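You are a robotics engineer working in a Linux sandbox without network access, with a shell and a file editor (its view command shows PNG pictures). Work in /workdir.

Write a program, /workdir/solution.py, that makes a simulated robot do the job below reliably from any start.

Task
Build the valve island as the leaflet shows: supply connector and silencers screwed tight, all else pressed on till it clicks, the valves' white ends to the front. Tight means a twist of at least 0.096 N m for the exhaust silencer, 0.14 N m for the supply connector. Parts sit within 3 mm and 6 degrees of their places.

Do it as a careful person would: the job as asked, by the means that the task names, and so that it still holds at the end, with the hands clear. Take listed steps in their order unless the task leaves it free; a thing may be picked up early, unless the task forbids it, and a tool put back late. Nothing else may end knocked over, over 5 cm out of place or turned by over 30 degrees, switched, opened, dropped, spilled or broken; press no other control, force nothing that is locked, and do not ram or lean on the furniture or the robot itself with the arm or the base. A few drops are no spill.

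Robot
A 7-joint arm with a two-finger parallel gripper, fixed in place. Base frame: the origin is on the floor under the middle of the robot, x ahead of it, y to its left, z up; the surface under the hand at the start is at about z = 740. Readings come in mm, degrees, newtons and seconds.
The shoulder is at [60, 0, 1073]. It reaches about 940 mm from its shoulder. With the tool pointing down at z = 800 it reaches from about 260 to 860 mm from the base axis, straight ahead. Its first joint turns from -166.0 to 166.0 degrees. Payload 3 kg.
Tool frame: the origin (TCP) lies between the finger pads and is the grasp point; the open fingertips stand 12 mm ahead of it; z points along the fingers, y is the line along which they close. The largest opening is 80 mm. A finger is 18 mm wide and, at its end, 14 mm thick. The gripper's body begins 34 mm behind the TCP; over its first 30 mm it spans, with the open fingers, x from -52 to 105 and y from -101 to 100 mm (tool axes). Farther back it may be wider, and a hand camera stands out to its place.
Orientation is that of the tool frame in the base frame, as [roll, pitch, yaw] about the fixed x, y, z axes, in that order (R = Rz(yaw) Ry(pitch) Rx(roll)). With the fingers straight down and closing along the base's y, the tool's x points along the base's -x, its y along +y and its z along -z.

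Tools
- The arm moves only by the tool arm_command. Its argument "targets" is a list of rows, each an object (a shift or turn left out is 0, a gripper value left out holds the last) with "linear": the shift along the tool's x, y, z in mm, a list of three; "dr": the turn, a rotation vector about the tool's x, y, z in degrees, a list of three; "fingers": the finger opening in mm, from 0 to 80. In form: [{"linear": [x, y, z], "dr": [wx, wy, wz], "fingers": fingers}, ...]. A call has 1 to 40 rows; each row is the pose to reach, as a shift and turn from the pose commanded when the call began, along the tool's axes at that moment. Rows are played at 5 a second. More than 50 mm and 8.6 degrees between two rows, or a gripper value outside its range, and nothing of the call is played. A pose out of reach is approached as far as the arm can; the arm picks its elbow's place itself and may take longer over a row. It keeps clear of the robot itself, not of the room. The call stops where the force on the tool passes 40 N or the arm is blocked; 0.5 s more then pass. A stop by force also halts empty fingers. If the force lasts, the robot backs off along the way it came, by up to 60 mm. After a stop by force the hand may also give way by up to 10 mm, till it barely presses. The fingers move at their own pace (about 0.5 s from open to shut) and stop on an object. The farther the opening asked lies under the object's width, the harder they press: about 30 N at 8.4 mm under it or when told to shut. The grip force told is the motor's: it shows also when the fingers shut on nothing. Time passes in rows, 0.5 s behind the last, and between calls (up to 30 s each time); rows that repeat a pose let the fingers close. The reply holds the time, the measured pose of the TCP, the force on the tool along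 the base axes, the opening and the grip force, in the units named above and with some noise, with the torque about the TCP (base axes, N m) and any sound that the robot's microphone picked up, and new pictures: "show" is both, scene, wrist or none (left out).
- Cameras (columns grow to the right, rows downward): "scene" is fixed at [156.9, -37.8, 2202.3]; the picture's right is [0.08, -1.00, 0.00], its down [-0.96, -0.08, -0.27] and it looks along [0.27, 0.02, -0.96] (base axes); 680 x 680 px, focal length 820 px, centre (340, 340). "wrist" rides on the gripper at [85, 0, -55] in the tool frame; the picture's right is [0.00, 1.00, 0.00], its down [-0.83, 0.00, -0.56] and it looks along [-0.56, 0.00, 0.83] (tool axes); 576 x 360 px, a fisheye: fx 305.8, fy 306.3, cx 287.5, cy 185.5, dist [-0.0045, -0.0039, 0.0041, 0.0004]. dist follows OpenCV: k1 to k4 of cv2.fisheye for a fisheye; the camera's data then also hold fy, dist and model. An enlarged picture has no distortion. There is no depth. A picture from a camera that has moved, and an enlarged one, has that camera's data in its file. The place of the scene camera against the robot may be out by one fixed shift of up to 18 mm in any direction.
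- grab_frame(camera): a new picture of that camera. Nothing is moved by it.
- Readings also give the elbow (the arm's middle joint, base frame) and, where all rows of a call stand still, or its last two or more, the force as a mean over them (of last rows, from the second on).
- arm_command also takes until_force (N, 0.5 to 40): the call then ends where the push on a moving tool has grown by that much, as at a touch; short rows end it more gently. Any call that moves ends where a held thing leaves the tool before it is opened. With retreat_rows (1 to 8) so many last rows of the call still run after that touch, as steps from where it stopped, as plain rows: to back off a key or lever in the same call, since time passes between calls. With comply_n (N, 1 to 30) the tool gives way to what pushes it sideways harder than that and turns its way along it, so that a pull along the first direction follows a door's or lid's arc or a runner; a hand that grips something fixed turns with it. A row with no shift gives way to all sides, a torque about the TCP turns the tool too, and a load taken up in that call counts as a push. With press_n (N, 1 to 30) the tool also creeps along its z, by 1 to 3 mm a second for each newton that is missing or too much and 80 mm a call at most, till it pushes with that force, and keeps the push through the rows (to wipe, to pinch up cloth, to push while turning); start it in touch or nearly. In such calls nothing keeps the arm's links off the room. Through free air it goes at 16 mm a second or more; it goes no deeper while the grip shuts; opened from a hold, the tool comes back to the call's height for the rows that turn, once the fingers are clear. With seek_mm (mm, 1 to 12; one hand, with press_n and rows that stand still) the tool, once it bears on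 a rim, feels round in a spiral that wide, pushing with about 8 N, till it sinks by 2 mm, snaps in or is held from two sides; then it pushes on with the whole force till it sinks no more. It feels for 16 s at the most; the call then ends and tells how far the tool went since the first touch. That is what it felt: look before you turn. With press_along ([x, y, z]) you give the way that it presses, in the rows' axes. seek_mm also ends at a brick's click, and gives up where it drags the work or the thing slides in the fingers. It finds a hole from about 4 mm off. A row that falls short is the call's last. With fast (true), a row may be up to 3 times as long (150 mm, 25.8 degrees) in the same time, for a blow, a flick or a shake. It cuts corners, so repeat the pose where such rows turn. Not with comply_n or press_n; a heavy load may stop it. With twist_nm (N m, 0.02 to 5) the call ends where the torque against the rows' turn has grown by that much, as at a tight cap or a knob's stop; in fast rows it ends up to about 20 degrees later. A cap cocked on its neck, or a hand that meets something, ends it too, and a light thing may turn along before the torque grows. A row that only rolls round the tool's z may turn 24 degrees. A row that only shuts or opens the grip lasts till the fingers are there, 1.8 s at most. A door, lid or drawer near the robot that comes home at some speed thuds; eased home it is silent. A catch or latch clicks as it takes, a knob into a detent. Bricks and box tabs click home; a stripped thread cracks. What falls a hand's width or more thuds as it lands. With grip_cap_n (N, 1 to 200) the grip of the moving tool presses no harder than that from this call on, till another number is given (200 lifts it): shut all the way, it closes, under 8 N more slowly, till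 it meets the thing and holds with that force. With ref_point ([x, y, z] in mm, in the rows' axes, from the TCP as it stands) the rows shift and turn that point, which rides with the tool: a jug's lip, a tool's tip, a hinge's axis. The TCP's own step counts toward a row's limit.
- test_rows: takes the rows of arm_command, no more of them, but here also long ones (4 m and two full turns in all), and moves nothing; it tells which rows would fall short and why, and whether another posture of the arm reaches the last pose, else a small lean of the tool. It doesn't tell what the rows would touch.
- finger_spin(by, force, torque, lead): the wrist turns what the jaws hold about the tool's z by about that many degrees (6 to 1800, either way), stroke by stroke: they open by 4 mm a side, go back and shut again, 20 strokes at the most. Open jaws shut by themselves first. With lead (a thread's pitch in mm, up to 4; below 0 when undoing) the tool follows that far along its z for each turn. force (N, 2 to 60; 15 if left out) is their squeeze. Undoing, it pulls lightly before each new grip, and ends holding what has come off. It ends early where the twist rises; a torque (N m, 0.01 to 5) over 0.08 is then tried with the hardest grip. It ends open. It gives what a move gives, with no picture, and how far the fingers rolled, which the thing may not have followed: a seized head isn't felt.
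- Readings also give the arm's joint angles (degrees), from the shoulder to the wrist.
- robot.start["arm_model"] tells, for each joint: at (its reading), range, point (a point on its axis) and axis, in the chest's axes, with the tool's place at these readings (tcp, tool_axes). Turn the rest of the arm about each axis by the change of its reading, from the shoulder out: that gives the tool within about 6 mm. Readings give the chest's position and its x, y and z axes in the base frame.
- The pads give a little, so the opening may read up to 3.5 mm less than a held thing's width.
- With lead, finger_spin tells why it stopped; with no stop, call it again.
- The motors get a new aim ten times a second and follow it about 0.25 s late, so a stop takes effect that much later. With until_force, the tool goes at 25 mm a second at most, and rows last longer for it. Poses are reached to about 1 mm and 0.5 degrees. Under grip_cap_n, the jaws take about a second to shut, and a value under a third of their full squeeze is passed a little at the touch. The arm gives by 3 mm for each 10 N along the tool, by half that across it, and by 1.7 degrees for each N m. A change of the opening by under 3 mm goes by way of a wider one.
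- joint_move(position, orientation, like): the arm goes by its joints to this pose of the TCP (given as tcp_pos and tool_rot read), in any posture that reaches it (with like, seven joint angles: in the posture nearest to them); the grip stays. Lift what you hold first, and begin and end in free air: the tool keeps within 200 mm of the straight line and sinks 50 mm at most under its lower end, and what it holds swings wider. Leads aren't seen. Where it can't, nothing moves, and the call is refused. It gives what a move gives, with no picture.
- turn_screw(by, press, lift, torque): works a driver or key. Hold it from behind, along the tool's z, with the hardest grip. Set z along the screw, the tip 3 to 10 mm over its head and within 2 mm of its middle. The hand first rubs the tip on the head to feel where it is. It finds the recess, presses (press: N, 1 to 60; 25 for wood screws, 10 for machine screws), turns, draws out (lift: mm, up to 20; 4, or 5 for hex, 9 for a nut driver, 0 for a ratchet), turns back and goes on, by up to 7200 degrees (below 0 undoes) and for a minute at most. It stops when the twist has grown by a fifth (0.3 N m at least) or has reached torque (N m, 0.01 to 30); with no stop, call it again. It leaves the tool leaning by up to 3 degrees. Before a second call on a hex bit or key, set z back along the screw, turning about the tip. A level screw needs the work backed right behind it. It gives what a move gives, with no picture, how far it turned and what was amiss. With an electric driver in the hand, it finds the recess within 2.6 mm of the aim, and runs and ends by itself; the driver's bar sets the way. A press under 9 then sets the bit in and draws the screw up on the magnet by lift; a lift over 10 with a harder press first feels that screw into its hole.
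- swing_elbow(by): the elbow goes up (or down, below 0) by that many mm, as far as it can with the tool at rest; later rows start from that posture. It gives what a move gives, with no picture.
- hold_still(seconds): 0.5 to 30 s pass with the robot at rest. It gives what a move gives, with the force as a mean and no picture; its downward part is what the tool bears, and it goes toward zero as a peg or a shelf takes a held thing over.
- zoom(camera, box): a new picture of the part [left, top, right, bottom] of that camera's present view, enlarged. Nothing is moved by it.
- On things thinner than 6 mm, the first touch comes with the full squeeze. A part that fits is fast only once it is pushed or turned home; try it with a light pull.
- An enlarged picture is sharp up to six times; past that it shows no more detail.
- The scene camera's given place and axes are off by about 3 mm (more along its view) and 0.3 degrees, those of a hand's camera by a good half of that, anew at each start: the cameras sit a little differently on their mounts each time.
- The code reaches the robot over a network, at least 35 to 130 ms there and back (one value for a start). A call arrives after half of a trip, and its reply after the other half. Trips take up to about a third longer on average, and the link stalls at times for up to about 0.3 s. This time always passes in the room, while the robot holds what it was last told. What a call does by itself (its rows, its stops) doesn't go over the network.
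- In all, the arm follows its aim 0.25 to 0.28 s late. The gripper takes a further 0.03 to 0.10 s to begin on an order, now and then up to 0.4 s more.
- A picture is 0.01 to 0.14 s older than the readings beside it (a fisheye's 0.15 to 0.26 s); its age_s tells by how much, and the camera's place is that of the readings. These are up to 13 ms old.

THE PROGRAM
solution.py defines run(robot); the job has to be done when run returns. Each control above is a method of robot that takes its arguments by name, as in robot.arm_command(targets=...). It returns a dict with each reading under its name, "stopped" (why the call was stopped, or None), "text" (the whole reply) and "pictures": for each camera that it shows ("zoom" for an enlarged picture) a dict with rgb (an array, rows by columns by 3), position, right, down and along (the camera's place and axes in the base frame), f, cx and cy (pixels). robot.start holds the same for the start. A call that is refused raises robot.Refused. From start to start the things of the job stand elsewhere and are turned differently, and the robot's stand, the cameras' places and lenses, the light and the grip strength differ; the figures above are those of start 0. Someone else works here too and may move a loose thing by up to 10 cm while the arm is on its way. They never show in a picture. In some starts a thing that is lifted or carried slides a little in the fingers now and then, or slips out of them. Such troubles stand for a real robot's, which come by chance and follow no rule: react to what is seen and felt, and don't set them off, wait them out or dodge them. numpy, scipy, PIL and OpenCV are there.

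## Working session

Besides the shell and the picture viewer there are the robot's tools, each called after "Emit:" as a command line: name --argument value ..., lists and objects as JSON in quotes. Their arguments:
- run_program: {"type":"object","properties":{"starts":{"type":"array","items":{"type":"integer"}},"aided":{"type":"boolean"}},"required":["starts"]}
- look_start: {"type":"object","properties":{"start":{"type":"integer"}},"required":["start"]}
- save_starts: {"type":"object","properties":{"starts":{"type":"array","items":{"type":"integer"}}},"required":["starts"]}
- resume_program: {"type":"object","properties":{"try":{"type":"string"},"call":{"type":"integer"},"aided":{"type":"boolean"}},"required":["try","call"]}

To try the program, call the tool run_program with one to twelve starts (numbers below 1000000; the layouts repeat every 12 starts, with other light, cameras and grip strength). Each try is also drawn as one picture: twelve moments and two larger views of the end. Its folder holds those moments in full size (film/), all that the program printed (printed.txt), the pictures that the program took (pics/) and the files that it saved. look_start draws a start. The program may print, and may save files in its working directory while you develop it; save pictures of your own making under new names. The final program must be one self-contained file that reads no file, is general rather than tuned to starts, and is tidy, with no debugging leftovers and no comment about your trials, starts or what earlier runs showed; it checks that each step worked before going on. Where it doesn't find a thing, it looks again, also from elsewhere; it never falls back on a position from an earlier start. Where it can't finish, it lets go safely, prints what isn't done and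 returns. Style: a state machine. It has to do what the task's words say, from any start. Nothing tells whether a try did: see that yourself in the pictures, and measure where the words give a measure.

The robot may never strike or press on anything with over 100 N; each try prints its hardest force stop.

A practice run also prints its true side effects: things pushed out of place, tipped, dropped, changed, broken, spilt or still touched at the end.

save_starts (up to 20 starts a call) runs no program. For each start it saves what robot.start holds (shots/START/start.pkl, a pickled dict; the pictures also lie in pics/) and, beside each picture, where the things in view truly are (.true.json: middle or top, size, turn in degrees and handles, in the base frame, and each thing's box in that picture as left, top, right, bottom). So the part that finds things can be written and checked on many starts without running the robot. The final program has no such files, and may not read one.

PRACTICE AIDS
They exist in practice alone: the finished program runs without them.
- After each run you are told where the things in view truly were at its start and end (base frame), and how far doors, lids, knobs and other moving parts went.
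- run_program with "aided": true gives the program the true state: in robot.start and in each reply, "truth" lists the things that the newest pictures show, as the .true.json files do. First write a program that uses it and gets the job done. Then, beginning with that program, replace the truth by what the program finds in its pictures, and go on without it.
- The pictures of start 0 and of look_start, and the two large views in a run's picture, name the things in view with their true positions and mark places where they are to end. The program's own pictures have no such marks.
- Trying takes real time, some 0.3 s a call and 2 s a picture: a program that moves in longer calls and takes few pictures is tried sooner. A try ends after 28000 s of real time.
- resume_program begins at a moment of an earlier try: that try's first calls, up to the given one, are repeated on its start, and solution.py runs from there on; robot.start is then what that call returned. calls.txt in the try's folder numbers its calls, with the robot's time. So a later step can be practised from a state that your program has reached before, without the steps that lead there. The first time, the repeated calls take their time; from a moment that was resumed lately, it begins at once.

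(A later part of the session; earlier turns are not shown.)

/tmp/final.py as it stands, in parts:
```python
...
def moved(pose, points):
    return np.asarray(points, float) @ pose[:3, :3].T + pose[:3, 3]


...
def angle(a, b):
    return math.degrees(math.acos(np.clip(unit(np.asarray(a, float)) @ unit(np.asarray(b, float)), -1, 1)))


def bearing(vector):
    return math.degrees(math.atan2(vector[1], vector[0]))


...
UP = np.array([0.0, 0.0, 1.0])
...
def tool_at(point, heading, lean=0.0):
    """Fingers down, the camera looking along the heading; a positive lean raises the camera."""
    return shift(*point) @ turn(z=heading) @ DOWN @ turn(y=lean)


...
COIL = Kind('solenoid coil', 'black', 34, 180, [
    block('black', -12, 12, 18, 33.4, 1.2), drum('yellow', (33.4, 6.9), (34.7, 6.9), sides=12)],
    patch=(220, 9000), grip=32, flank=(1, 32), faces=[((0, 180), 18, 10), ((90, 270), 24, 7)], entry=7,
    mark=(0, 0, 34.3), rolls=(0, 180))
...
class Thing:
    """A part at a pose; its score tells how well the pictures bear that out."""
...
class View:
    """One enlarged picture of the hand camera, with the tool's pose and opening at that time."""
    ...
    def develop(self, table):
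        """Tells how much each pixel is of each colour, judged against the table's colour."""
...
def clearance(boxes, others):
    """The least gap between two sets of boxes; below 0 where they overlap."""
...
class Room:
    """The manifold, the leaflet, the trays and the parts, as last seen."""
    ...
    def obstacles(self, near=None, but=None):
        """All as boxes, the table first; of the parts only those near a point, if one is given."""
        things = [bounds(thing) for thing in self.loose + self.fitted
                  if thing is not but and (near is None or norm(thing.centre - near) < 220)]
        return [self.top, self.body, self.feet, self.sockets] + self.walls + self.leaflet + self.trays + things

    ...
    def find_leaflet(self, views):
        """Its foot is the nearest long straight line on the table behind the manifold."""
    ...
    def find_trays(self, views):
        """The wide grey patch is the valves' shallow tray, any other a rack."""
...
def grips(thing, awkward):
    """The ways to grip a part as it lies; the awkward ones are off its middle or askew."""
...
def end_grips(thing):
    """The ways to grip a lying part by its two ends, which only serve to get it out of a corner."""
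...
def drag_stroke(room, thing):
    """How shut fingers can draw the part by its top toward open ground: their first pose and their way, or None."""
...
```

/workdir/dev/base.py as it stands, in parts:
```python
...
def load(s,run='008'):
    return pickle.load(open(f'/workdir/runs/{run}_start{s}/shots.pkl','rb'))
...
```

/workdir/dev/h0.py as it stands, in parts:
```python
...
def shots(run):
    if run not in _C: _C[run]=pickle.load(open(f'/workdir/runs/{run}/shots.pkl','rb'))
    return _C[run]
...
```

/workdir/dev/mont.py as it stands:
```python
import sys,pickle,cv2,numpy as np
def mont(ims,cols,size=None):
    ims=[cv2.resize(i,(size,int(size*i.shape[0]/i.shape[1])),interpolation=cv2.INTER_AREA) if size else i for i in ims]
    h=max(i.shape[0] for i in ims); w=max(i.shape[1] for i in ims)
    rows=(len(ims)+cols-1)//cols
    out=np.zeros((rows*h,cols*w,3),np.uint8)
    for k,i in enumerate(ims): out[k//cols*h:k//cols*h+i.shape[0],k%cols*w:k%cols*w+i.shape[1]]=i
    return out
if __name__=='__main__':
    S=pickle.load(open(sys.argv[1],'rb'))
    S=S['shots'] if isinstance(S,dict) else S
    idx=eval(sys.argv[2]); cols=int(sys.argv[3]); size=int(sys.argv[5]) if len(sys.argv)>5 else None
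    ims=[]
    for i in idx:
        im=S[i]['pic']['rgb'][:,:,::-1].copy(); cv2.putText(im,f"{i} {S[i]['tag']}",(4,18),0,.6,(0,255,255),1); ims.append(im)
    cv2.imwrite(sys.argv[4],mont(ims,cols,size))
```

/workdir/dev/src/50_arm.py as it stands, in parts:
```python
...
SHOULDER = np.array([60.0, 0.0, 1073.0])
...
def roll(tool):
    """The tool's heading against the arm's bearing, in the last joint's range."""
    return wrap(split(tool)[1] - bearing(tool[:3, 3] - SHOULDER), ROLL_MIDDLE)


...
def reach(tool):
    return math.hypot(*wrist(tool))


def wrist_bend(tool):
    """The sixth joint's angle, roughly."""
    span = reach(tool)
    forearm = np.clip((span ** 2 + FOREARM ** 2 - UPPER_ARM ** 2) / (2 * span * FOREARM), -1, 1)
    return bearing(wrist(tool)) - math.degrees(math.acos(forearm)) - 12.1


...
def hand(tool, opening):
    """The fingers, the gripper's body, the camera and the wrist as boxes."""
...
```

```bash
cd /workdir; sed -n 168,262p runs/029_start115/printed.txt | cut -c1-260; sed -n 383,400p runs/029_start115/printed.txt | cut -c1-200
```

```text
   884 press -> confirm (0.1s #85) 
   886 confirm -> next_step (0.1s #86) done True 
   886 next_step -> examine (0.0s #86) === solenoid coil station 2 try 1 J[37.0, 41.0, 14.0, 95.0, -13.0, 45.0, 12.0]
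   891 examine -> read_mark (0.3s #88) [-169.5, 233.9, -13.0] tilt 0 s0.83  loose 7
   891 choose_grip -> pick (0.3s #88) cost 5.7 seated True w 18 open 34.0 rel 19.7 at [0.0, 0.0, 32.0] lean 0 roll -9/-1 reach 443/599
   900 feel_hold ->  (0.0s #90) held c[-0.19, -0.02, 15.33] r[0.0, 0.2, -0.0] s1.00  gap 17.6
   901 pick -> carry (0.1s #90) 
   903    > arm_ {} | stopped in row 9: the held thing left the tool; the commanded pose is now the measured one |  | p [367.3, 489.0, 855.6] F [1.0, -1.0, 0.5] T [0.08, 0.08, 0.0] gap 0.1  
   903 carry -> recover (0.0s #90) 
   903 recover -> let_go (0.0s #90) 
   906 let_go -> search (0.0s #90) 
   912 search -> next_step (0.7s #92) 
   912 next_step -> examine (0.0s #92) === solenoid coil station 2 try 2 J[35.0, 16.0, 24.0, 116.0, -18.0, 62.0, -28.0]
   918 examine -> read_mark (1.0s #94) [-84.6, 100.7, -21.0] tilt 90 s0.77  loose 7
   921 read_mark -> choose_grip (0.1s #95) tilt 90 
   921 choose_grip -> pick (3.1s #95) cost 24.3 seated False w 24 open 42.48163316559004 rel 51.48163316559004 at [-8.3, 10.6, 34.1] lean 72 roll 19/56 reach 423/380
   932 feel_hold ->  (0.0s #96) held c[-15.57, 1.2, 16.58] r[0.1, 0.1, -0.3] s1.00  gap 22.7
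   934 pick -> carry (0.1s #96) 
   936 carry -> set_down (0.0s #96) 
   941    > arm_ {'until_force': 3} | stopped in row 7: the force on the tool changed by as much as was asked; the commanded pose now lies on the ro |  | p [349.3, 383.6, 758.9] F [-0.6, -0.5, 1.0] T [0.01, 0.02, -0.03] gap 22.7  
   941 sink ->  (0.0s #96) off [0.41, -0.01, -0.47] rot [0.1, -0.2, -0.3] F [-0.6, -0.5, 1.0] gap 22.7
   944 set_down -> again (0.0s #96) 
   951 examine -> read_mark (0.8s #98) [-158.2, 108.1, -21.0] tilt 90 s0.94  loose 7
   954 read_mark -> choose_grip (0.1s #99) tilt 90 
   954 choose_grip -> pick (0.4s #99) cost 8.3 seated False w 24 open 40.0 rel 40.0 at [0.0, 13.1, 32.0] lean 60 roll 63/77 reach 387/515
   962 feel_hold ->  (0.1s #101) held c[-5.55, -0.01, 18.66] r[0.0, 0.1, -0.0] s1.00  gap 23.3
   964 pick -> carry (0.1s #101) 
   968 carry -> set_down (0.0s #101) 
   972    > arm_ {'until_force': 3} | stopped in row 7: the force on the tool changed by as much as was asked; the commanded pose now lies on the ro |  | p [319.2, 424.9, 771.6] F [-0.1, 0.0, 0.1] T [-0.01, -0.01, -0.01] gap 23.3  
   972 sink ->  (0.0s #101) off [0.03, 1.4, 0.24] rot [0.0, 0.2, -0.3] F [-0.1, 0.0, 0.1] gap 23.3
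   975 set_down -> again (0.0s #101) 
   984 examine -> read_mark (0.4s #103) [-159.7, 120.8, -13.0] tilt 0 s0.98  loose 7
   984 read_mark -> choose_grip (0.0s #103) tilt 0 
   984 choose_grip -> pick (0.3s #103) cost 5.7 seated True w 18 open 34.0 rel 19.7 at [0.0, 0.0, 32.0] lean 0 roll -11/-1 reach 417/599
   992 feel_hold ->  (0.0s #105) held c[-0.29, -0.02, 14.88] r[0.0, 0.2, -0.0] s1.00  gap 17.6
   994 pick -> carry (0.1s #105) 
   997 carry -> press (0.0s #105) 
   997 follow_slide -> True (0.0s #106) same held c[-0.29, -0.02, 14.88] r[0.0, 0.2, -0.0] s1.00  ownTilt 0 gap 17.6
  1002 line_up -> True (0.1s #106) off [-0.26, 0.18, 9.22] rot [-0.1, 0.1, 0.2] F [-0.8, -0.1, -0.2] gap 17.6
  1005    > arm_ {'until_force': 12} |  | snap | p [531.6, 494.9, 802.0] F [-2.1, -2.3, 7.2] T [-0.1, 0.11, 0.05] gap 17.6  
  1005 sink ->  (0.0s #106) off [0.4, 0.27, -0.08] rot [0.2, -0.2, -0.3] F [-2.1, -2.3, 7.2] gap 17.6
  1008    > arm_ {} |  | pop | p [532.5, 494.2, 799.4] F [-0.4, 0.2, -0.1] T [0.02, -0.05, 0.04] gap 21.7  
  1009 press -> confirm (0.1s #106) 
  1010 confirm -> next_step (0.0s #107) done True 
  1010 next_step -> feel_top (0.0s #107) === solenoid coil station 2 try 4 J[47.0, 41.0, -0.0, 95.0, 1.0, 44.0, 1.0]
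  1018    > arm_ {'until_force': 12} | stopped in row 12: the force on the tool changed by as much as was asked; the commanded pose now lies on the r |  | p [531.4, 494.9, 816.4] F [-0.8, -0.4, 0.4] T [-0.03, -0.01, -0.04] gap 0.0  
  1020    > arm_ {'press_n': 14} |  |  | p [531.3, 495.0, 816.4] F [-5.4, -3.9, 14.1] T [-0.16, 0.04, -0.01] gap 0.0  
  1021 feel_top -> next_step (0.0s #107) 
  1021 next_step -> feel_top (0.0s #107) === solenoid coil station 1 try 1 J[46.0, 40.0, 0.0, 95.0, 0.0, 45.0, 2.0]
  1028    > arm_ {'until_force': 12} | stopped in row 10: the force on the tool changed by as much as was asked; the commanded pose now lies on the r | snap | p [507.6, 519.3, 816.4] F [0.7, -0.4, 0.7] T [0.0, -0.01, -0.01] gap 0.0  
  1030    > arm_ {'press_n': 14} |  |  | p [507.6, 519.4, 816.4] F [-5.0, -5.2, 15.1] T [-0.11, 0.1, 0.0] gap 0.0  
  1031 feel_top -> next_step (0.0s #107) 
  1031 next_step -> examine (0.0s #107) === solenoid coil station 4 try 1 J[48.0, 40.0, 1.0, 95.0, -1.0, 45.0, 5.0]
  1036 examine -> read_mark (0.3s #109) [-219.3, 284.6, -13.0] tilt 0 s0.90  loose 6
  1036 choose_grip -> pick (0.2s #109) cost 1.5 seated True w 18 open 34.0 rel 30 at [0.0, 0.0, 32.0] lean 0 roll 59/4 reach 424/601
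  1045 feel_hold ->  (0.0s #111) held c[0.11, -0.07, 14.52] r[0.1, -0.3, -0.0] s1.00  gap 17.7
  1046 pick -> carry (0.1s #111) 
  1050 carry -> press (0.0s #111) 
  1050 follow_slide -> True (0.0s #112) same held c[0.11, -0.07, 14.52] r[0.1, -0.3, -0.0] s1.00  ownTilt 0 gap 17.7
  1056 line_up -> True (0.1s #112) off [0.26, -0.03, 9.88] rot [0.1, -0.2, 0.1] F [-0.4, 0.1, 0.9] gap 17.7
  1059    > arm_ {'until_force': 12} | stopped in row 13: the force on the tool changed by as much as was asked; the commanded pose now lies on the r | snap | p [580.2, 447.3, 802.2] F [0.7, 1.4, 0.6] T [0.0, -0.02, 0.03] gap 17.7  
  1059 sink ->  (0.0s #112) off [0.56, 0.18, 0.48] rot [0.1, -0.1, 0.1] F [0.7, 1.4, 0.6] gap 17.7
  1062 press -> confirm (0.1s #112) 
  1064 confirm -> next_step (0.0s #113) done True 
  1064 next_step -> examine (0.0s #113) === solenoid coil station 5 try 1 J[45.0, 41.0, -5.0, 94.0, 5.0, 45.0, -7.0]
  1069 examine -> read_mark (0.3s #115) [132.5, 411.0, -13.7] tilt 3 s0.96  loose 5
  1069 choose_grip -> pick (0.2s #115) cost 12.4 seated False w 24 open 40.0 rel 40.0 at [0.0, 0.0, 32.0] lean 40 roll 178/48 reach 702/526
  1082 feel_hold ->  (0.0s #117) held c[-9.83, -0.0, 12.37] r[-0.0, -0.2, 0.0] s1.00  gap 23.7
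  1084 pick -> carry (0.2s #117) 
  1086    > arm_ {} | stopped in row 7: the held thing left the tool; the commanded pose is now the measured one |  | p [332.2, 778.9, 836.5] F [1.0, 0.7, 0.2] T [-0.06, 0.06, 0.01] gap 0.0  
  1086 carry -> recover (0.0s #117) 
  1086 recover -> let_go (0.0s #117) 
  1089 let_go -> search (0.0s #117) 
  1100 search -> next_step (0.7s #119) 
  1100 next_step -> examine (0.0s #119) === solenoid coil station 5 try 2 J[65.0, 52.0, 12.0, 56.0, -18.0, 85.0, -34.0]
  1106 examine -> read_mark (0.5s #121) [168.4, 379.7, -21.0] tilt 90 s0.97  loose 5
  1106 read_mark -> choose_grip (0.0s #121) tilt 90 
  1106 choose_grip -> next_step (0.9s #121) 
  1106 next_step -> examine (0.0s #121) === solenoid coil station 5 try 3 J[64.0, 56.0, 8.0, 66.0, -9.0, 48.0, 4.0]
  1110 examine -> read_mark (0.6s #123) [168.3, 379.8, -21.1] tilt 89 s0.94  loose 5
  1110 read_mark -> choose_grip (0.0s #123) tilt 89 
  1110 choose_grip -> drag (1.0s #123) 
  1110 drag -> next_step (0.4s #123) 
  1110 next_step -> examine (0.0s #123) === solenoid coil station 5 try 4 J[56.0, 63.0, 17.0, 55.0, -10.0, 55.0, -31.0]
  1117 examine -> read_mark (0.6s #125) [169.7, 380.6, -22.0] tilt 89 s0.87  loose 5
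  1117 read_mark -> choose_grip (0.0s #125) tilt 89 
  1117 choose_grip -> drag (1.1s #125) 
  1117 drag -> next_step (0.5s #125) 
  1117 next_step -> examine (0.0s #125) === solenoid coil station 5 try 5 J[63.0, 56.0, 9.0, 66.0, -10.0, 48.0, 5.0]
  1123 examine -> read_mark (0.6s #127) [169.1, 380.1, -22.1] tilt 89 s0.89  loose 5
  1123 read_mark -> choose_grip (0.0s #127) tilt 89 
  1123 choose_grip -> drag (1.0s #127) 
  1123 drag -> next_step (0.4s #127) 
  1123 next_step -> examine (0.0s #127) === solenoid coil station 5 try 6 J[63.0, 57.0, 9.0, 65.0, -10.0, 49.0, 4.0]
  1128 examine -> read_mark (0.7s #129) [168.6, 380.1, -21.3] tilt 89 s0.92  loose 5
  1351 press -> confirm (0.1s #180) 
  1352 confirm -> next_step (0.1s #181) done True 
  1352 next_step -> feel_top (0.0s #181) === hose fitting station 5 try 1 J[35.0, 32.0, 2.0, 114.0, -3.0, 34.0, -6.0]
  1359    > arm_ {'until_force': 12} | stopped in row 10: the force on the tool changed by as much as was asked; the commanded pose now lies on the r |  | p [546.8, 365.6, 803.5] F [-1.1, -0.2, 0.8] T
  1361    > arm_ {'press_n': 14} |  |  | p [547.0, 365.7, 803.4] F [-4.3, -3.3, 12.2] T [-0.05, 0.04, 0.0] gap 0.0  
  1363 feel_top -> next_step (0.0s #181) 
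  1363 next_step -> feel_top (0.0s #181) === hose fitting station 4 try 1 J[36.0, 30.0, 1.0, 114.0, -2.0, 36.0, -7.0]
  1369    > arm_ {'until_force': 12} | stopped in row 10: the force on the tool changed by as much as was asked; the commanded pose now lies on the r | snap | p [522.9, 390.1, 803.4] F [-0.4, -0.8, 1.
  1371    > arm_ {'press_n': 14} |  |  | p [523.0, 390.1, 803.2] F [-3.6, -1.4, 14.3] T [-0.04, 0.08, 0.0] gap 0.0  
  1372 feel_top -> next_step (0.0s #181) 
  1380 inspect -> next_step (0.5s #185) +++++++++++N++++
  1382 inspect ->  (0.1s #186) +++++++++++N++++
Not done: solenoid coil on station 5



                                                                                                                                                                                                        
real 2016 sim 1382 done 15 clicks 12 tries [5, 1, 1, 1, 1, 1, 1, 1, 1, 4, 1, 20, 1, 1, 1, 1]
```

View /workdir/runs/029_start115/film.png

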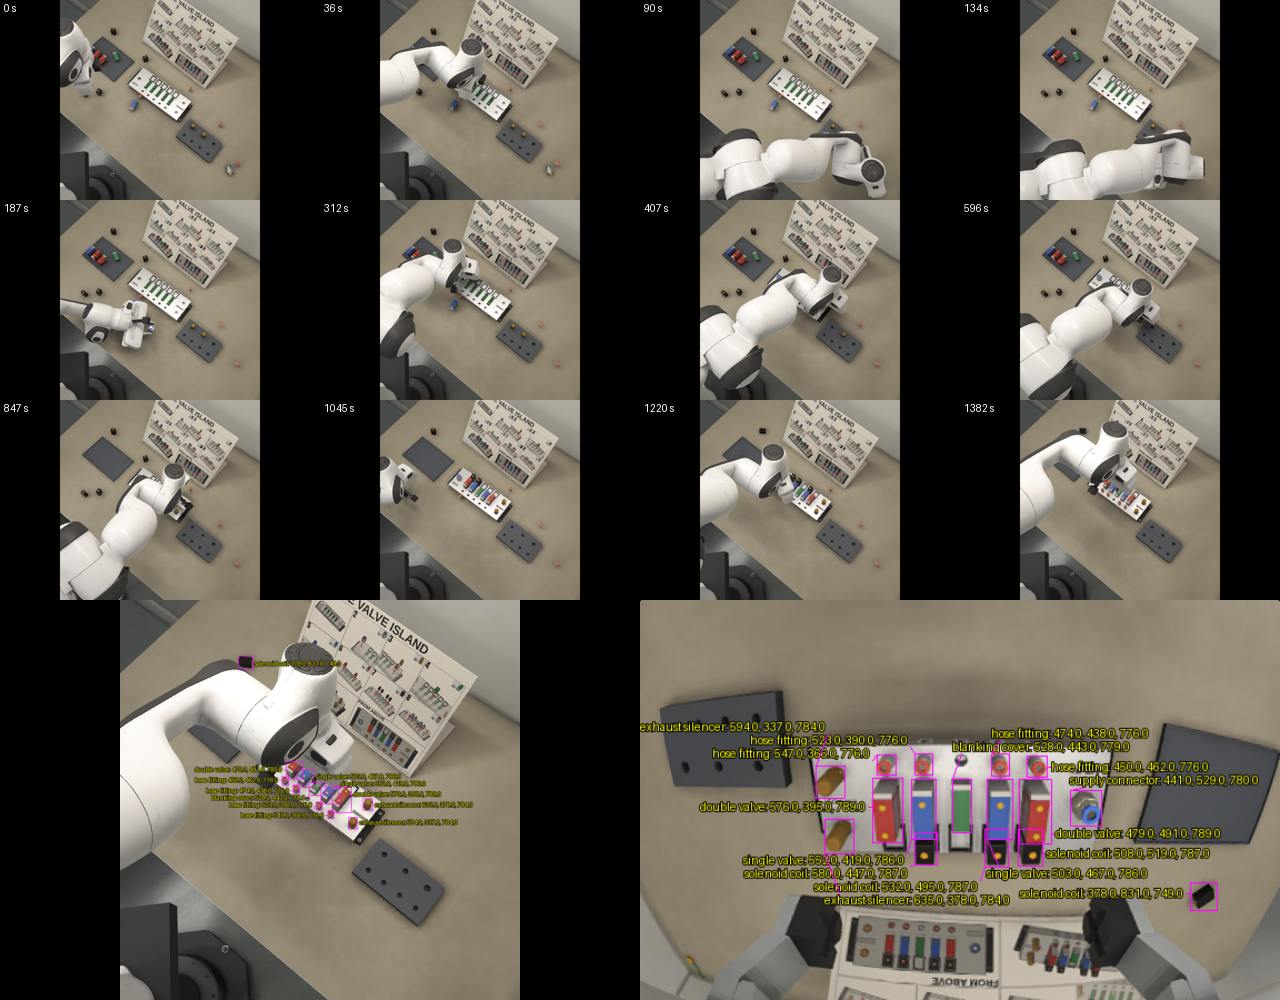

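```bash
cd /workdir; cat dev/src/45_room.py; cat dev/base.py | head -60; ls -la runs/029_start115 | head; head -8 runs/029_start115/printed.txt
```

```text
# ---------------------------------------------------------------- what stands on the table

class Box:
    def __init__(self, pose, *spans):
        spans = np.array(spans, float)
        self.pose, self.half = pose @ shift(*spans.mean(1)), np.ptp(spans, axis=1) / 2

    @property
    def corners(self):
        return moved(self.pose, list(itertools.product(*zip(-self.half, self.half))))

    def crossed(self, a, b):
        """Whether the straight line between the two points passes through the box."""
        a, b = moved(inv(self.pose), [a, b])
        shares = (np.array([-self.half, self.half]) - a) / np.where(abs(b - a) < 1e-6, 1e-6, b - a)
        return max(shares.min(0).max(), 0) < min(shares.max(0).min(), 1)


def bounds(thing):
    return Box(thing.pose, *zip(thing.kind.corners.min(0), thing.kind.corners.max(0)))


def clearance(boxes, others):
    """The least gap between two sets of boxes; below 0 where they overlap."""
    a, b = np.array([box.pose for box in boxes])[:, None], np.array([box.pose for box in others])[None]
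    axes_a, axes_b = np.broadcast_arrays(a[..., :3, :3].swapaxes(2, 3), b[..., :3, :3].swapaxes(2, 3))
    crossed = np.cross(axes_a[:, :, :, None], axes_b[:, :, None]).reshape(len(boxes), len(others), 9, 3)
    crossed = np.where(norm(crossed, axis=3, keepdims=True) > 0.01, unit(crossed), UP)
    axes = np.concatenate([axes_a, axes_b, crossed], 2)
    gaps = abs(axes @ (a - b)[..., :3, 3:])
    gaps -= abs(axes @ a[..., :3, :3]) @ np.array([box.half for box in boxes])[:, None, :, None]
    gaps -= abs(axes @ b[..., :3, :3]) @ np.array([box.half for box in others])[None, :, :, None]
    return float(gaps.max(2).min())


class Room:
    """The manifold, the leaflet, the trays and the parts, as last seen."""
    LEAFLET_WIDTH, LEAFLET_HEIGHT, LEAFLET_LEAN = 420.0, 300.0, 18.0
    TRAY_FLOOR = 5.0
    BEHIND, ASIDE = 450.0, 635.0    # the hand keeps within this much of the manifold: walls may stand beyond

    def __init__(self, manifold):
        self.manifold = manifold
        self.table = manifold[2, 3] - DECK
        self.top = Box(shift(z=self.table), (-2000, 2000), (-2000, 2000), (-50, -0.6))
        self.walls = [Box(manifold, (self.BEHIND, 900), (-900, 900), (-DECK, 900))]
        self.walls += [Box(manifold, (-900, 900), (side * self.ASIDE, side * 900), (-DECK, 900)) for side in (-1, 1)]
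        self.body = Box(manifold, (-57, 60), (-147, 147), (-DECK, 0))
        self.feet = Box(manifold, (-57, 60), (-166, 166), (-DECK, 7 - DECK))
        self.sockets = Box(manifold, (25, 55), (-81, 81), (0, 6))
        self.leaflet, self.trays = [], []
        self.loose, self.fitted = [], []

    def obstacles(self, near=None, but=None):
        """All as boxes, the table first; of the parts only those near a point, if one is given."""
        things = [bounds(thing) for thing in self.loose + self.fitted
                  if thing is not but and (near is None or norm(thing.centre - near) < 220)]
        return [self.top, self.body, self.feet, self.sockets] + self.walls + self.leaflet + self.trays + things

    def free_spots(self, thing):
        """Open places on the table within easy reach, the best first."""
        obstacles, spots = self.obstacles(but=thing)[1:], []
        for x, y in itertools.product(range(-240, 100, 20), range(-400, 401, 20)):
            spot = moved(self.manifold, [x, y, -DECK])
            out = norm((spot - SHOULDER)[:2])
            if 340 < out < 640:
                gap = clearance([Box(placed(self.manifold, spot), (-1, 1), (-1, 1), (0, 60))], obstacles)
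                if gap > 50:
                    edge = max(0, -x - 150) + max(0, abs(y) - 300)
                    spots.append((max(0, 110 - gap) + 0.3 * abs(out - 500) + 0.6 * edge
                                  + 0.08 * norm(spot - thing.centre), spot))
        spots.sort(key=lambda entry: entry[0])
        best = []
        for _, spot in spots:
            if all(norm(spot - other) > 80 for other in best):
                best.append(spot)
        return best

    def plan_view(self, views, images, height, cell):
        """The mean of the views' images as they fall on a level plane, on a grid in the manifold's frame."""
        grid = np.stack(np.meshgrid(np.arange(-400, 400, cell), np.arange(-650, 650, cell), height - DECK,
                                    indexing='ij'), -1)[:, :, 0]
        points = moved(self.manifold, grid)
        total = count = 0
        for view, image in zip(views, images):
            pixels = view.project(points)
            seen = view.shows(pixels) * sample(view.clear * (1 - view.cover([self.body.corners], 2)), pixels)
            total, count = total + seen * sample(image, pixels), count + seen
        return np.float32(total / np.maximum(count, 1)), grid

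    def find_leaflet(self, views):
        """Its foot is the nearest long straight line on the table behind the manifold."""
        edges = []
        for view in views:
            step = cv2.morphologyEx(np.log(view.level[..., 1] + 0.05), cv2.MORPH_GRADIENT, np.ones((3, 3)))
            patches = np.maximum(view.colour['slate'], view.colour['black'])
            patches = cv2.dilate(cv2.erode(patches, np.ones((5, 5))), np.ones((17, 17)))
            edges.append(np.float32((step > 0.07) & (patches < 0.5)))
        image, grid = self.plan_view(views, edges, 0, 2.0)
        middle, lines = (image.shape[1] / 2, image.shape[0] / 2), []
        for yaw in np.arange(-25, 25.1, 0.5):
            turned = cv2.warpAffine(image, cv2.getRotationMatrix2D(middle, -yaw, 1), image.shape[::-1])
            share = cv2.blur(turned, (int(self.LEAFLET_WIDTH / 2), 1), borderType=cv2.BORDER_CONSTANT)
            lines += [(share[row].max(), yaw, grid[row, share[row].argmax()]) for row in range(len(share))
                      if grid[row, 0, 0] > 70 and share[row].max() > 0.6]
        if not lines:
            return False
        nearest = min(foot[0] for _, _, foot in lines)
        _, yaw, foot = max((line for line in lines if line[2][0] < nearest + 6), key=lambda line: line[0])
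        pose = self.manifold @ turn(z=yaw) @ shift(*foot) @ turn(y=self.LEAFLET_LEAN)
        half = self.LEAFLET_WIDTH / 2 + 8
        self.leaflet = [Box(pose, (-5, 60), (-half, half), (0, self.LEAFLET_HEIGHT))]
        return True

    def find_trays(self, views):
        """The wide grey patch is the valves' shallow tray, any other a rack."""
        images = [view.colour['slate'] * (1 - view.cover([box.corners for box in self.leaflet])) for view in views]
        self.trays = []
        for height, shallow in ((8, True), (18, False)):
            image, grid = self.plan_view(views, images, height, 2.0)
            mask = cv2.morphologyEx(np.uint8(image > 0.4), cv2.MORPH_OPEN, np.ones((3, 3)))
            for contour in cv2.findContours(mask, cv2.RETR_EXTERNAL, cv2.CHAIN_APPROX_SIMPLE)[0]:
                corners = grid[contour[:, 0, 1], contour[:, 0, 0], :2]
                middle, size, yaw = cv2.minAreaRect(np.float32(corners))
                if not 80 < min(size) <= max(size) < 300 or (max(size) > 208) != shallow:
                    continue
                pose = self.manifold @ shift(*middle, -DECK) @ turn(z=yaw)
                x, y = np.array(size) / 2 + 1.5
                if shallow:
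                    self.trays += [Box(pose, xs, ys, (0, height)) for side in (-1, 1) for xs, ys in (
                        ((side * (x - 7), side * x), (-y, y)), ((-x, x), (side * (y - 7), side * y)))]
                self.trays.append(Box(pose, (-x, x), (-y, y), (0, self.TRAY_FLOOR if shallow else height)))

    def fixed_colours(self, view, colour):
        """The mask of what has this colour and is no loose part."""
        hulls = [box.corners for box in self.leaflet] + [bounds(thing).corners for thing in self.fitted]
        if colour in ('green', 'brown'):
            hulls += [Box(self.manifold, (-24, 24), (y - 9, y + 9), (0, 6 if colour == 'brown' else 0)).corners
                      for y in STATIONS]
        if colour == 'black':
            foot = np.array([[x, y, z] for x in (-57, 60) for y, z in ((146, 0), (146, -DECK), (166, 5 - DECK), (166, -DECK))])
            hulls += [self.sockets.corners] + [moved(self.manifold, foot * [1, side, 1]) for side in (-1, 1)]
        return view.cover(hulls, 2)

    def ground(self, point):
        """The height of the table at this place, or of the shallow tray's floor."""
        inside = any(box.half[2] < 3 and (abs(moved(inv(box.pose), point))[:2] < box.half[:2] - 15).all() for box in self.trays)
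        return self.table + self.TRAY_FLOOR * inside

    def on_manifold(self, thing):
        return self.body.crossed(thing.centre, thing.centre - 200 * UP)

    def credible(self, thing, others):
        """Whether the part was seen well enough, in a place that nothing else fills."""
        return (thing.score >= SURE and not self.body.crossed(thing.centre, thing.centre + UP)
                and all(norm(thing.centre - other.centre) > 11 for other in others))

    def find_parts(self, views, known=(), lost=None):
        """All loose parts that the views show, beyond those known. A smaller patch will do for a kind that is lost."""
        found = list(known)
        tried = []
        for kind in KINDS:
            patches = []
            for view in views:
                mask = np.uint8(view.colour[kind.colour] > 0.5) * view.clear * (1 - self.fixed_colours(view, kind.colour))
                if kind is COIL:
                    mask = cv2.morphologyEx(mask, cv2.MORPH_OPEN, np.ones((5, 5)))
                count, labels, stats, _ = cv2.connectedComponentsWithStats(mask)
                patches += [(view, np.argwhere(labels == k)[:, ::-1]) for k in range(1, count) if stats[k, 4] > 15]
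            for view, pixels in sorted(patches, key=lambda patch: -len(patch[1])):
                for _ in range(3):
                    explained = view.cover([bounds(thing).corners for thing in found], 3)
                    pixels = pixels[explained[pixels[:, 1], pixels[:, 0]] == 0]
                    if not len(pixels):
                        break
                    point = view.onto(pixels[norm(pixels - pixels.mean(0), axis=1).argmin()], self.table + 22)
                    area = len(pixels) / view.scale(point) ** 2
                    if not kind.patch[0] * (0.35 if kind is lost else 1) < area < kind.patch[1] or not self.in_reach(point) \
                            or any(kind is other and norm(point - spot) < 8 for other, spot in tried):
                        break
                    tried.append((kind, point))
                    showing = sorted((other for other in views if other.sees(point, 12)), key=lambda other: -other.scale(point))
                    thing = locate(showing[:3], kind, point, self.ground(point)) if showing else None
                    if not thing or not self.credible(thing, found + self.fitted):
                        break
                    found.append(thing)
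        return found[len(known):]

    def update(self, views, sure=None, lost=None):
        """Takes in new pictures: drops the parts that they plainly don't show, and adds those that are new."""
        def gone(thing):
            if sure and norm(thing.centre - sure.centre) < 11:
                return True
            around = self.obstacles(thing.centre, thing)[1:]
            showing = [view for view in views if view.sees(thing.centre, 25)
                       and not any(box.crossed(thing.centre, view.eye) for box in around)]
            return bool(showing) and max(likeness([view], thing) for view in showing) < 0.3

        self.loose = [thing for thing in self.loose if not gone(thing)] + ([sure] if sure else [])
        self.loose += self.find_parts(views, self.loose, lost)

    @staticmethod
    def in_reach(point):
        return 200 < norm((point - SHOULDER)[:2]) < 930
import glob,pickle,os,sys,time
for f in sorted(glob.glob('/workdir/dev/src/*.py')):
    exec(compile(open(f).read(),f,'exec'))
sys.path.insert(0,'/workdir/dev')
from mont import mont
TRUE_M={0:(586,-10,0),1:(586,40,0),2:(492,478,45),3:(527.5,442.7,45),4:(586,-10,0),5:(586,-60,0),6:(456.7,442.7,45),7:(527.5,442.7,45),8:(492,407.4,45),9:(562.8,407.4,45),10:(492,478,45),11:(421.3,478,45)}
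def trueM(s):
    x,y,a=TRUE_M[s%12]; return shift(x,y,770)@turn(z=a)
def load(s,run='008'):
    return pickle.load(open(f'/workdir/runs/{run}_start{s}/shots.pkl','rb'))
CAL=pickle.load(open('/workdir/dev/cal.pkl','rb'))
def views(s):
    D=load(s); mount,M=CAL[s]
    return [View(x['pic'],x['tool'],x['gap'],mount) for x in D['shots']],M,D
def tpose(t):
    return shift(*t['centre'])@turn(z=t['yaw']+90)@shift(z=-t['size'][2]/2)
def draw(im,v,kind,pose,k=1,off=(0,0),col=(0,255,255)):
    eye=moved(inv(pose),v.eye)
    for sd in kind.pieces:
        e=sd.edges; f=((eye-e[:,:1])*e[:,2:]).sum(2)>0
        p=e[f[:,0]!=f[:,1],0]
        for o in kind.pieces:
            if o is not sd: p=p[~o.hides(p,eye)]
        for q in (v.project(moved(pose,p))+0.5-off)*k-0.5:
            cv2.circle(im,tuple(np.round(q).astype(int)),1 if k>2 else 0,col,-1)
def crop(v,P,r=32,size=400):
    c=v.project(P); h=int(r*v.focus/v.depth(P)); off=np.round(c).astype(int)-h
    A=cv2.copyMakeBorder(v.rgb,600,600,600,600,cv2.BORDER_CONSTANT)
    im=A[off[1]+600:off[1]+600+2*h,off[0]+600:off[0]+600+2*h,::-1]
    k=size/(2*h)
    return cv2.resize(im,(size,size),interpolation=cv2.INTER_CUBIC),k,off
total 60732
drwxr-xr-x   4 agent agent     4096 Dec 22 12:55 .
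drwxr-xr-x 140 agent agent     4096 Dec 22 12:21 ..
-rw-r--r--   1 agent agent    15479 Jan  1  1970 calls.txt
drwxr-xr-x   2 agent agent     4096 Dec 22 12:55 film
-rw-r--r--   1 agent agent  1138352 Jan  1  1970 film.png
drwxr-xr-x   2 agent agent    16384 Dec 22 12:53 pics
-rw-r--r--   1 agent agent    38019 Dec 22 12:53 printed.txt
-rw-r--r--   1 agent agent 60862398 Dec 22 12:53 shots.pkl
-rw-r--r--   1 agent agent    94385 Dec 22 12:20 solution.py
     2 find_manifold -> survey (0.1s #1) 
    20 survey -> calibrate (1.1s #9) 
    44    > arm_ {'until_force': 3} | stopped in row 11: the force on the tool changed by as much as was asked; the commanded pose now lies on the r |  | p [455.1, 506.4, 782.2] F [-1.1, 0.5, 0.6] T [0.0, 0.0, -0.01] gap 0.0  
    46    > arm_ {'press_n': 3} |  |  | p [455.2, 506.4, 782.2] F [-0.4, -0.9, 1.8] T [-0.03, 0.02, 0.02] gap 0.0  
    48 calibrate -> take_stock (1.8s #14) M [527.49, 442.48, 770.2] 44.96 mount [-1.72, -1.07, 2.44]
    48 take_stock -> next_step (17.0s #14) doub0.99 doub0.80 sing0.83 sing0.72 blan0.97 exha0.84 exha0.85 sole0.77 sole0.85 sole1.02 sole1.00 supp0.67 hose0.67 hose0.76 hose0.63 hose0.60 n=16
    48 next_step -> examine (0.0s #14) === supply connector the supply port try 1 J[61.0, 38.0, -10.0, 106.0, 10.0, 37.0, 1.0]
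    71 examine -> choose_grip (1.7s #16) [-91.5, -459.2, -16.0] tilt 90 s0.69  loose 16
```

```bash
cd /workdir; cat dev/src/10_geo.py dev/src/20_parts.py
```

```text
import itertools
import math
from dataclasses import dataclass, replace

import cv2
import numpy as np
from numpy.linalg import inv, norm
from scipy.ndimage import map_coordinates
from scipy.optimize import least_squares
from scipy.spatial import ConvexHull
from scipy.spatial.transform import Rotation


# ---------------------------------------------------------------- poses (4 x 4 matrices; mm and degrees)

def shift(x=0.0, y=0.0, z=0.0):
    pose = np.eye(4)
    pose[:3, 3] = x, y, z
    return pose


def turn(x=0.0, y=0.0, z=0.0):
    """The turn by this rotation vector."""
    pose = np.eye(4)
    pose[:3, :3] = cv2.Rodrigues(np.radians(np.array([x, y, z], float)))[0]
    return pose


def nudge(six):
    return shift(*six[:3]) @ turn(*six[3:])


def rotvec(pose):
    return Rotation.from_matrix(pose[:3, :3]).as_rotvec(degrees=True)


def moved(pose, points):
    return np.asarray(points, float) @ pose[:3, :3].T + pose[:3, 3]


def placed(pose, point):
    """The same attitude at another point."""
    pose = pose.copy()
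    pose[:3, 3] = point
    return pose


def unit(vectors):
    return vectors / np.maximum(norm(vectors, axis=-1, keepdims=True), 1e-9)


def angle(a, b):
    return math.degrees(math.acos(np.clip(unit(np.asarray(a, float)) @ unit(np.asarray(b, float)), -1, 1)))


def bearing(vector):
    return math.degrees(math.atan2(vector[1], vector[0]))


def wrap(degrees, middle=0.0):
    return (degrees - middle + 180) % 360 - 180 + middle


def swing(a, b):
    """The least turn that takes direction a to direction b."""
    axis = np.cross(a, b)
    if norm(axis) < 1e-6:
        axis = np.cross(a, [0.6, 0.8, 0.0])
    return turn(*unit(axis) * angle(a, b))


UP = np.array([0.0, 0.0, 1.0])
DOWN = np.diag([-1.0, 1.0, -1.0, 1.0])


def tool_at(point, heading, lean=0.0):
    """Fingers down, the camera looking along the heading; a positive lean raises the camera."""
    return shift(*point) @ turn(z=heading) @ DOWN @ turn(y=lean)


def split(tool):
    """A tool's attitude as its slant (a level rotation vector) and its heading."""
    slant = swing(-UP, tool[:3, 2])
    return rotvec(slant), bearing(-(slant.T @ tool)[:3, 0])



# ---------------------------------------------------------------- the parts

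class Solid:
    """A convex piece of one colour, with points strung along its edges."""

    def __init__(self, colour, corners):
        hull = ConvexHull(corners)
        self.colour, self.corners = colour, np.array(corners, float)
        self.planes = np.unique(hull.equations.round(5), axis=0)
        edges = []
        for face, others in enumerate(hull.neighbors):
            for k, other in enumerate(others):
                normals = hull.equations[[face, other], :3]
                if other > face and normals[0] @ normals[1] < 0.9999:
                    a, b = self.corners[np.delete(hull.simplices[face], k)]
                    count = int(norm(b - a) / 1.5 + 0.5)
                    edges += [[a + (b - a) * (i + 0.5) / count, unit(b - a), *normals] for i in range(count)]
        self.edges = np.array(edges)

    def hides(self, points, eye):
        """Which of the points lie behind this piece."""
        above = points @ self.planes[:, :3].T + self.planes[:, 3] + 0.15
        rate = (eye - points) @ self.planes[:, :3].T
        share = -above / np.where(abs(rate) < 1e-9, 1e-9, rate)
        return np.where(rate < -1e-9, share, 0).max(1) < np.where(rate >= -1e-9, share, 1).min(1)


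def block(colour, back, front, width, height, bevel=0.5):
    spans = np.array([[back, front], [-width / 2, width / 2], [0, height]], float)
    return Solid(colour, [corner for axis in np.eye(3) for corner in
                          itertools.product(*spans + np.outer(1 - axis, [bevel, -bevel]))])


def drum(colour, *rings, sides=24, x=0.0):
    """A round or six-sided piece through rings given as (height, diameter)."""
    turns = np.arange(sides) * 2 * math.pi / sides
    return Solid(colour, [[x + d / 2 * math.cos(t), d / 2 * math.sin(t), z] for z, d in rings for t in turns])


def slab(colour, height, *dots):
    return [block('white', -24, -18.9, 18, height - 0.2), block(colour, -18.9, 24, 18, height - 0.2),
            *(drum('yellow', (height - 0.2, 5.9), (height + 0.7, 5.9), sides=12, x=x) for x in dots)]


@dataclass(eq=False)
class Kind:
    """A kind of part. Its frame lies at its foot, z up; a white end is toward -x."""
    name: str
    colour: str
    height: float
    symmetry: int           # the turn about z after which it looks the same; 0 for any
    pieces: list
    patch: tuple            # the least and the most of its colour that a picture shows (square mm)
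    grip: float             # the TCP's height over its foot when held
    flank: tuple            # from where to where over its foot the pads may lie
    faces: list             # how it can be gripped: the tool's headings, the width, the face's half breadth
    entry: float            # the foot's height over the manifold where it first can touch
    twist: float = 0.0      # the torque to screw it tight with (N m); 0 if it is pressed on
    mark: tuple = ()        # a bright dot on its top or a dark hole in its foot, if its shape does not tell which is which
    rolls: tuple = (0,)     # the turns about x after which its shape is the same

    def __post_init__(self):
        self.corners = np.concatenate([piece.corners for piece in self.pieces])
        self.centre = np.array([0, 0, self.height / 2])
        self.boxy = self.symmetry >= 180

    def attitudes(self):
        """The ways in which it can rest, in groups, the likeliest first."""
        def spun(rests, span=360):
            return [turn(z=yaw) @ rest for rest in rests for yaw in range(0, max(span, 1), 15)]

        def tipped(*angles):
            ways = {0: [0], 60: [0, 30], 180: [0, 90], 360: [0, 90, 180, 270]}[self.symmetry]
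            return spun([turn(x=tilt) @ turn(z=way) for tilt in angles for way in ways])

        return [spun([turn()], self.symmetry), tipped(20) if self.boxy else [],
                tipped(90) + spun([turn(x=180)], self.symmetry), tipped(42, 64, 118)]


ALL_ROUND = range(0, 360, 15)
SLAB_FACES = [((0, 180), 18, 23), ((90, 270), 48, 8)]
CONNECTOR = Kind('supply connector', 'blue', 40, 60, [
    drum('metal', (0, 11), (1.5, 13), (10, 13)), drum('metal', (10, 26.6), (28, 26.6), sides=6),
    drum('metal', (28, 20), (36, 20)), drum('blue', (36, 19), (39.4, 19), (40, 18))],
    patch=(35, 700), grip=26, flank=(10, 28), faces=[(range(0, 360, 60), 23, 5)], entry=0, twist=0.2)
SILENCER = Kind('exhaust silencer', 'brown', 45, 60, [
    drum('brown', (0, 8.6), (1, 10), (9.4, 10)), drum('brown', (9.4, 19.8), (15, 19.8), sides=6),
    drum('brown', (15, 18), (42.6, 18), (45, 14.4))],
    patch=(150, 3000), grip=34, flank=(16, 42), faces=[(ALL_ROUND, 18, 0)], entry=0, twist=0.14)
COVER = Kind('blanking cover', 'green', 18, 360, slab('green', 18),
             patch=(250, 3000), grip=20, flank=(1, 17), faces=SLAB_FACES, entry=6,
             mark=(6, 0, 0), rolls=(0, 90, 180, 270))
SINGLE = Kind('single valve', 'blue', 32, 360, slab('blue', 32, -11.5),
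              patch=(480, 9000), grip=27, flank=(1, 31), faces=SLAB_FACES, entry=6,
              mark=(-11.5, 0, 32.4), rolls=(0, 180))
DOUBLE = Kind('double valve', 'red', 38, 360, slab('red', 38, -11.5, 17),
              patch=(400, 9000), grip=32, flank=(1, 37), faces=SLAB_FACES, entry=6,
              mark=(-11.5, 0, 38.4), rolls=(0, 180))
COIL = Kind('solenoid coil', 'black', 34, 180, [
    block('black', -12, 12, 18, 33.4, 1.2), drum('yellow', (33.4, 6.9), (34.7, 6.9), sides=12)],
    patch=(220, 9000), grip=32, flank=(1, 32), faces=[((0, 180), 18, 10), ((90, 270), 24, 7)], entry=7,
    mark=(0, 0, 34.3), rolls=(0, 180))
FITTING = Kind('hose fitting', 'red', 31, 0, [
    drum('brown', (0, 7.7), (1, 8.7), (10, 8.7)), drum('white', (10, 14), (27.2, 14), (28, 13)),
    drum('red', (28, 13), (30.5, 13), (31, 12))],
    patch=(18, 400), grip=25, flank=(10, 30), faces=[(ALL_ROUND, 14, 0)], entry=0)
KINDS = [DOUBLE, SINGLE, COVER, SILENCER, COIL, CONNECTOR, FITTING]     # the larger of a colour first


class Thing:
    """A part at a pose; its score tells how well the pictures bear that out."""

    def __init__(self, kind, pose, score=1.0):
        self.kind, self.pose, self.score = kind, pose, score
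        self.failures = 0

    @property
    def centre(self):
        return moved(self.pose, self.kind.centre)

    @property
    def tilt(self):
        return angle(self.pose[:3, 2], UP)

    @property
    def lowest(self):
        return moved(self.pose, self.kind.corners)[:, 2].min()

    @property
    def twins(self):
        """The part in all the poses that have this outline."""
        middle = shift(*self.kind.centre)
        return [Thing(self.kind, self.pose @ middle @ turn(x=roll) @ inv(middle), self.score) for roll in self.kind.rolls]

    @property
    def mark(self):
        """Where its mark is, and which way that faces."""
        return moved(self.pose, self.kind.mark), self.pose[:3, 2] * (1 if self.kind.mark[2] else -1)
```

```bash
cd /workdir; ls dev; cat > dev/t115.py <<'E'
exec(open('/workdir/dev/base.py').read())
S=pickle.load(open('/workdir/runs/029_start115/shots.pkl','rb'))
def V(x,mount,table):
    p=dict(x['pic']); p['rgb']=cv2.imdecode(p['rgb'],1)
    return View(p,x['tool'],x['gap'],mount).develop(table)
last=S[-1]; mount,M,table=last['mount'],last['M'],last['table']
vs=[V(x,mount,table) for x in S[1:9]]
room=Room(M); room.find_leaflet(vs); room.find_trays(vs)
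print(moved(inv(M),room.leaflet[0].corners).round())
th=Thing(COIL,S[124]['thing']); print(th.pose.round(2), th.centre)
pickle.dump((M,room.leaflet[0].pose,room.leaflet[0].half,[(b.pose,b.half) for b in room.trays],th.pose),open('/workdir/dev/r115.pkl','wb'))
room.loose=[th]
around=room.obstacles(th.centre,th)
for name,gs in (('plain',grips(th,False)),('awk',grips(th,True)),('end',end_grips(th))):
    r=[]
    for g in gs:
        t=th.pose@g.hold
        r.append((round(reach(t)),round(roll(t)),round(wrist_bend(t)),round(angle(t[:3,2],-UP)),round(clearance(hand(t,g.width+g.skew+7),around),1)))
    print(name,len(r),sorted(r)[:6])
print(drag_stroke(room,th))
h=bearing(th.centre-SHOULDER)
for lean in range(-60,61,10):
    t=tool_at(th.centre+5*UP,h,lean); print(lean,t[:3,2].round(2),round(reach(t)),round(wrist_bend(t)),round(clearance(hand(t,40),around),1))
E
python3 dev/t115.py
```

```text
an1.py
base.py
c1.py
c10.py
c11.py
c12.py
c2.py
c3.py
c4.py
c5.py
c6.py
c7.py
c8.py
c9.py
cal.pkl
cal1.py
cal2.py
cal4.pkl
dbg.py
e1.py
e10.py
e11.py
e12.py
e13.py
e14.py
e15.py
e16.py
e17.py
e18.py
e19.py
e2.py
e3.py
e4.py
e5.py
e6.py
e7.py
e8.py
e9.py
ed.py
h0.py
h1.py
h2.py
h3.py
h4.py
h5.py
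h6.py
h7.py
h8.py
l1.py
l2.py
l3.py
l4.py
lg.sh
lib0.py
lres.pkl
m1.py
mk.sh
mont.py
n1.py
ov.py
pp.py
rooms.pkl
src
src_bak1
src_bak2
src_bak3
st.py
sum.sh
v1.py
v2.py
vl.py
w1.py
[[ 157. -159.  -28.]
 [ 249. -166.  257.]
 [ 187.  276.  -28.]
 [ 279.  269.  257.]
 [ 218. -164.  -49.]
 [ 311. -170.  237.]
 [ 249.  271.  -49.]
 [ 341.  265.  237.]]
[[ 2.3000e-01 -4.0000e-02  9.7000e-01  3.6169e+02]
 [ 9.7000e-01 -8.0000e-02 -2.3000e-01  8.3409e+02]
 [ 8.0000e-02  1.0000e+00  2.0000e-02  7.4879e+02]
 [ 0.0000e+00  0.0000e+00  0.0000e+00  1.0000e+00]] [378.23178454 830.16796002 749.14514982]
plain 300 [(788, -83, 63, 22, 4.0), (788, 97, 63, 22, 4.0), (789, -83, 63, 22, 1.0), (789, -82, 63, 12, 4.0), (789, -82, 63, 22, 1.0), (789, -82, 63, 22, 4.0)]
awk 6310 [(741, -59, 45, 51, -34.3), (741, 121, 45, 51, 5.3), (742, -60, 46, 61, -52.7), (742, -59, 45, 51, -38.3), (742, 120, 46, 61, -3.8), (742, 121, 45, 51, 1.4)]
end 84 [(714, 8, 9, 45, -33.2), (714, 188, 9, 45, 2.8), (715, 8, 9, 45, -35.1), (715, 188, 9, 45, -0.2), (719, 8, 13, 45, -30.3), (719, 188, 13, 45, 2.7)]
None
-60 [ 0.31  0.81 -0.5 ] 727 -6 -56.7
-50 [ 0.27  0.72 -0.64] 720 7 -38.9
-40 [ 0.23  0.6  -0.77] 722 20 -25.6
-30 [ 0.18  0.47 -0.87] 733 33 -7.5
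-20 [ 0.12  0.32 -0.94] 752 46 0.2
-10 [ 0.06  0.16 -0.98] 777 58 1.2
0 [ 0.  0. -1.] 809 70 2.5
10 [-0.06 -0.16 -0.98] 844 81 1.2
20 [-0.12 -0.32 -0.94] 882 92 0.2
30 [-0.18 -0.47 -0.87] 921 102 -0.3
40 [-0.23 -0.6  -0.77] 960 112 -0.4
50 [-0.27 -0.72 -0.64] 998 121 -0.1
60 [-0.31 -0.81 -0.5 ] 1034 130 -8.2
```

```bash
cd /workdir; grep -n -A8 "def way_out" dev/src/*.py; grep -ln "rooms.pkl" dev/*.py; grep -ln "drag" dev/*.py; cat dev/e18.py; cat dev/e19.py | head -60
```

```text
dev/src/40_see.py:223:def way_out(tool):
dev/src/40_see.py-224-    """Upward, along the pads."""
dev/src/40_see.py-225-    return pad_frame(tool)[:3, 2]
dev/src/40_see.py-226-
dev/src/40_see.py-227-
dev/src/40_see.py-228-def slide_of(view, thing):
dev/src/40_see.py-229-    """How far a held part has slid down between the pads, and how well its outline then meets the picture's edges."""
dev/src/40_see.py-230-    slides = np.arange(-1, 20, 0.5)
dev/src/40_see.py-231-    edges = np.concatenate([edges for _, edges in outline(thing.kind, moved(inv(thing.pose), view.eye))])
dev/c10.py
dev/dbg.py
dev/st.py
dev/t115.py

def run(robot):
    import random
    j = Job(_Robot(robot)); _S['job'] = j; R = robot; arm = j.arm
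    j.steps = j.steps[:2] + [Step(COIL, f'station {n}', (40, STATIONS[n - 1], 0)) for n in (4, 5)]
    COIL.faces = COIL.faces[:1]; Job.TRIES = 8
    random.seed(str(robot.start['tcp_pos']) + str(robot.start['wrist_force']))
    j.inspect = lambda: None
    tg = j.tighten; seen = set()
    def tighten():
        r = tg(); first = j.step not in seen; seen.add(j.step)
        return j.unscrew if first else r
    j.tighten = tighten
    try:
        j.run()
        arm.robot = robot
        M = j.room.manifold; H = bearing(M[:3, 0])
        tops = {n: tool_at(moved(M, [40, STATIONS[n - 1], 46]), H + 90) for n in (4, 5)}
        def heard():
            h = arm.heard; arm.heard = ''; return h.replace(' ', '') or '-'
        def press(n):
            top = tops[n]
            arm.move(shift(z=25) @ top, 20, fingers=0); j.lower(top, (8,), 4); arm.move(shift(z=-12) @ top, 1.2, until_force=12)
            if arm.clicks < 2: arm.play([arm.pose] * 6, press_n=14)
            j.rise(25); return f"P{n} {heard()}"
        heard(); order = []
        V = dict(L=(36.5, 21, 0), M=(36.5, 21.2, .8), K=(32, 21.2, .8), N=(32, 22, 1.6), O=(36.5, 22, 1.6))
        for i in range(25):
            order = order or random.sample(list(V), 5); var = order.pop(); h, op, away = V[var]
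            own = tool_at(moved(M, [40, -68, h]), H)
            arm.move(shift(z=40) @ own, 20, fingers=15.5); arm.move(shift(z=24) @ own, 20, fingers=19.4)
            if not j.lower(own, (18, 8, 0), 7):
                j.rise(30); j.lower(own, (20, 17, 8, 0), 7)
            arm.grip(0, 3); a = heard()
            base = arm.pose
            arm.move(shift(z=8) @ base, 4); arm.move(shift(random.gauss(0, .3), random.gauss(0, .3), -4) @ base, 1.2, until_force=12); b = heard()
            if arm.force[2] > 2: j.rise(0.2 * arm.force[2])
            g0, n0, t0 = arm.gap, arm.clicks, None
            p = shift(*-away * M[:3, 1]) @ arm.pose
            rows = arm.rows([p] * 4)
            for r in rows[1:]: r['fingers'] = op
            arm.note(R.arm_command(targets=rows))
            g1 = arm.gap; c = heard(); F = _f(M[:3, :3].T @ arm.force); j.rise(35); d = heard(); out = []
            for n in (4, 5, 4, 5, 4, 5):
                if arm.clicks < 2: out.append(press(n))
            _log('VAR', i, a, b, n0, var, c, d, g0, g1, F[1], '|', ' | '.join(out), 'net', arm.clicks)
            if arm.clicks != 2: _log('VAR STUCK'); break
    finally:
        print('\n' * 3 + ' ' * 1400 + 'end')

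def run(robot):
    n = [0]
    class R:
        start = robot.start
        def __getattr__(s, name):
            f = getattr(robot, name)
            def g(**k):
                n[0] += 1
                if n[0] > 12: raise SystemExit
                r = f(**k)
                if name != 'zoom': print(name, len(k['targets']), np.round(k['targets'][0]['dr']), np.round(k['targets'][-1]['dr']), r['time_s'], r['stopped'], r['tcp_pos'], r['tool_rot'], r['joint angles'][-1], [key for key in r if key not in robot.start])
                else: print('zoom')
                return r
            return g
    j = Job(R()); print(robot.start['tcp_pos'], robot.start['tool_rot'], robot.start['joint angles'], roll(j.arm.pose))
    j.room = Room(shift(586, -10, 770)); j.step = j.steps[0]; j.thing = Thing(CONNECTOR, j.seat)
    point = j.thing.centre * [1, 1, 0] + UP * 740
    try:
        for sides, slope, distance in (((-40, 40), 20, 300), ((0, 100), 6, 260)):
            for side in sides: j.overlook(point, bearing(point - SHOULDER) + side, slope, distance)
    except SystemExit: print('guard')
```

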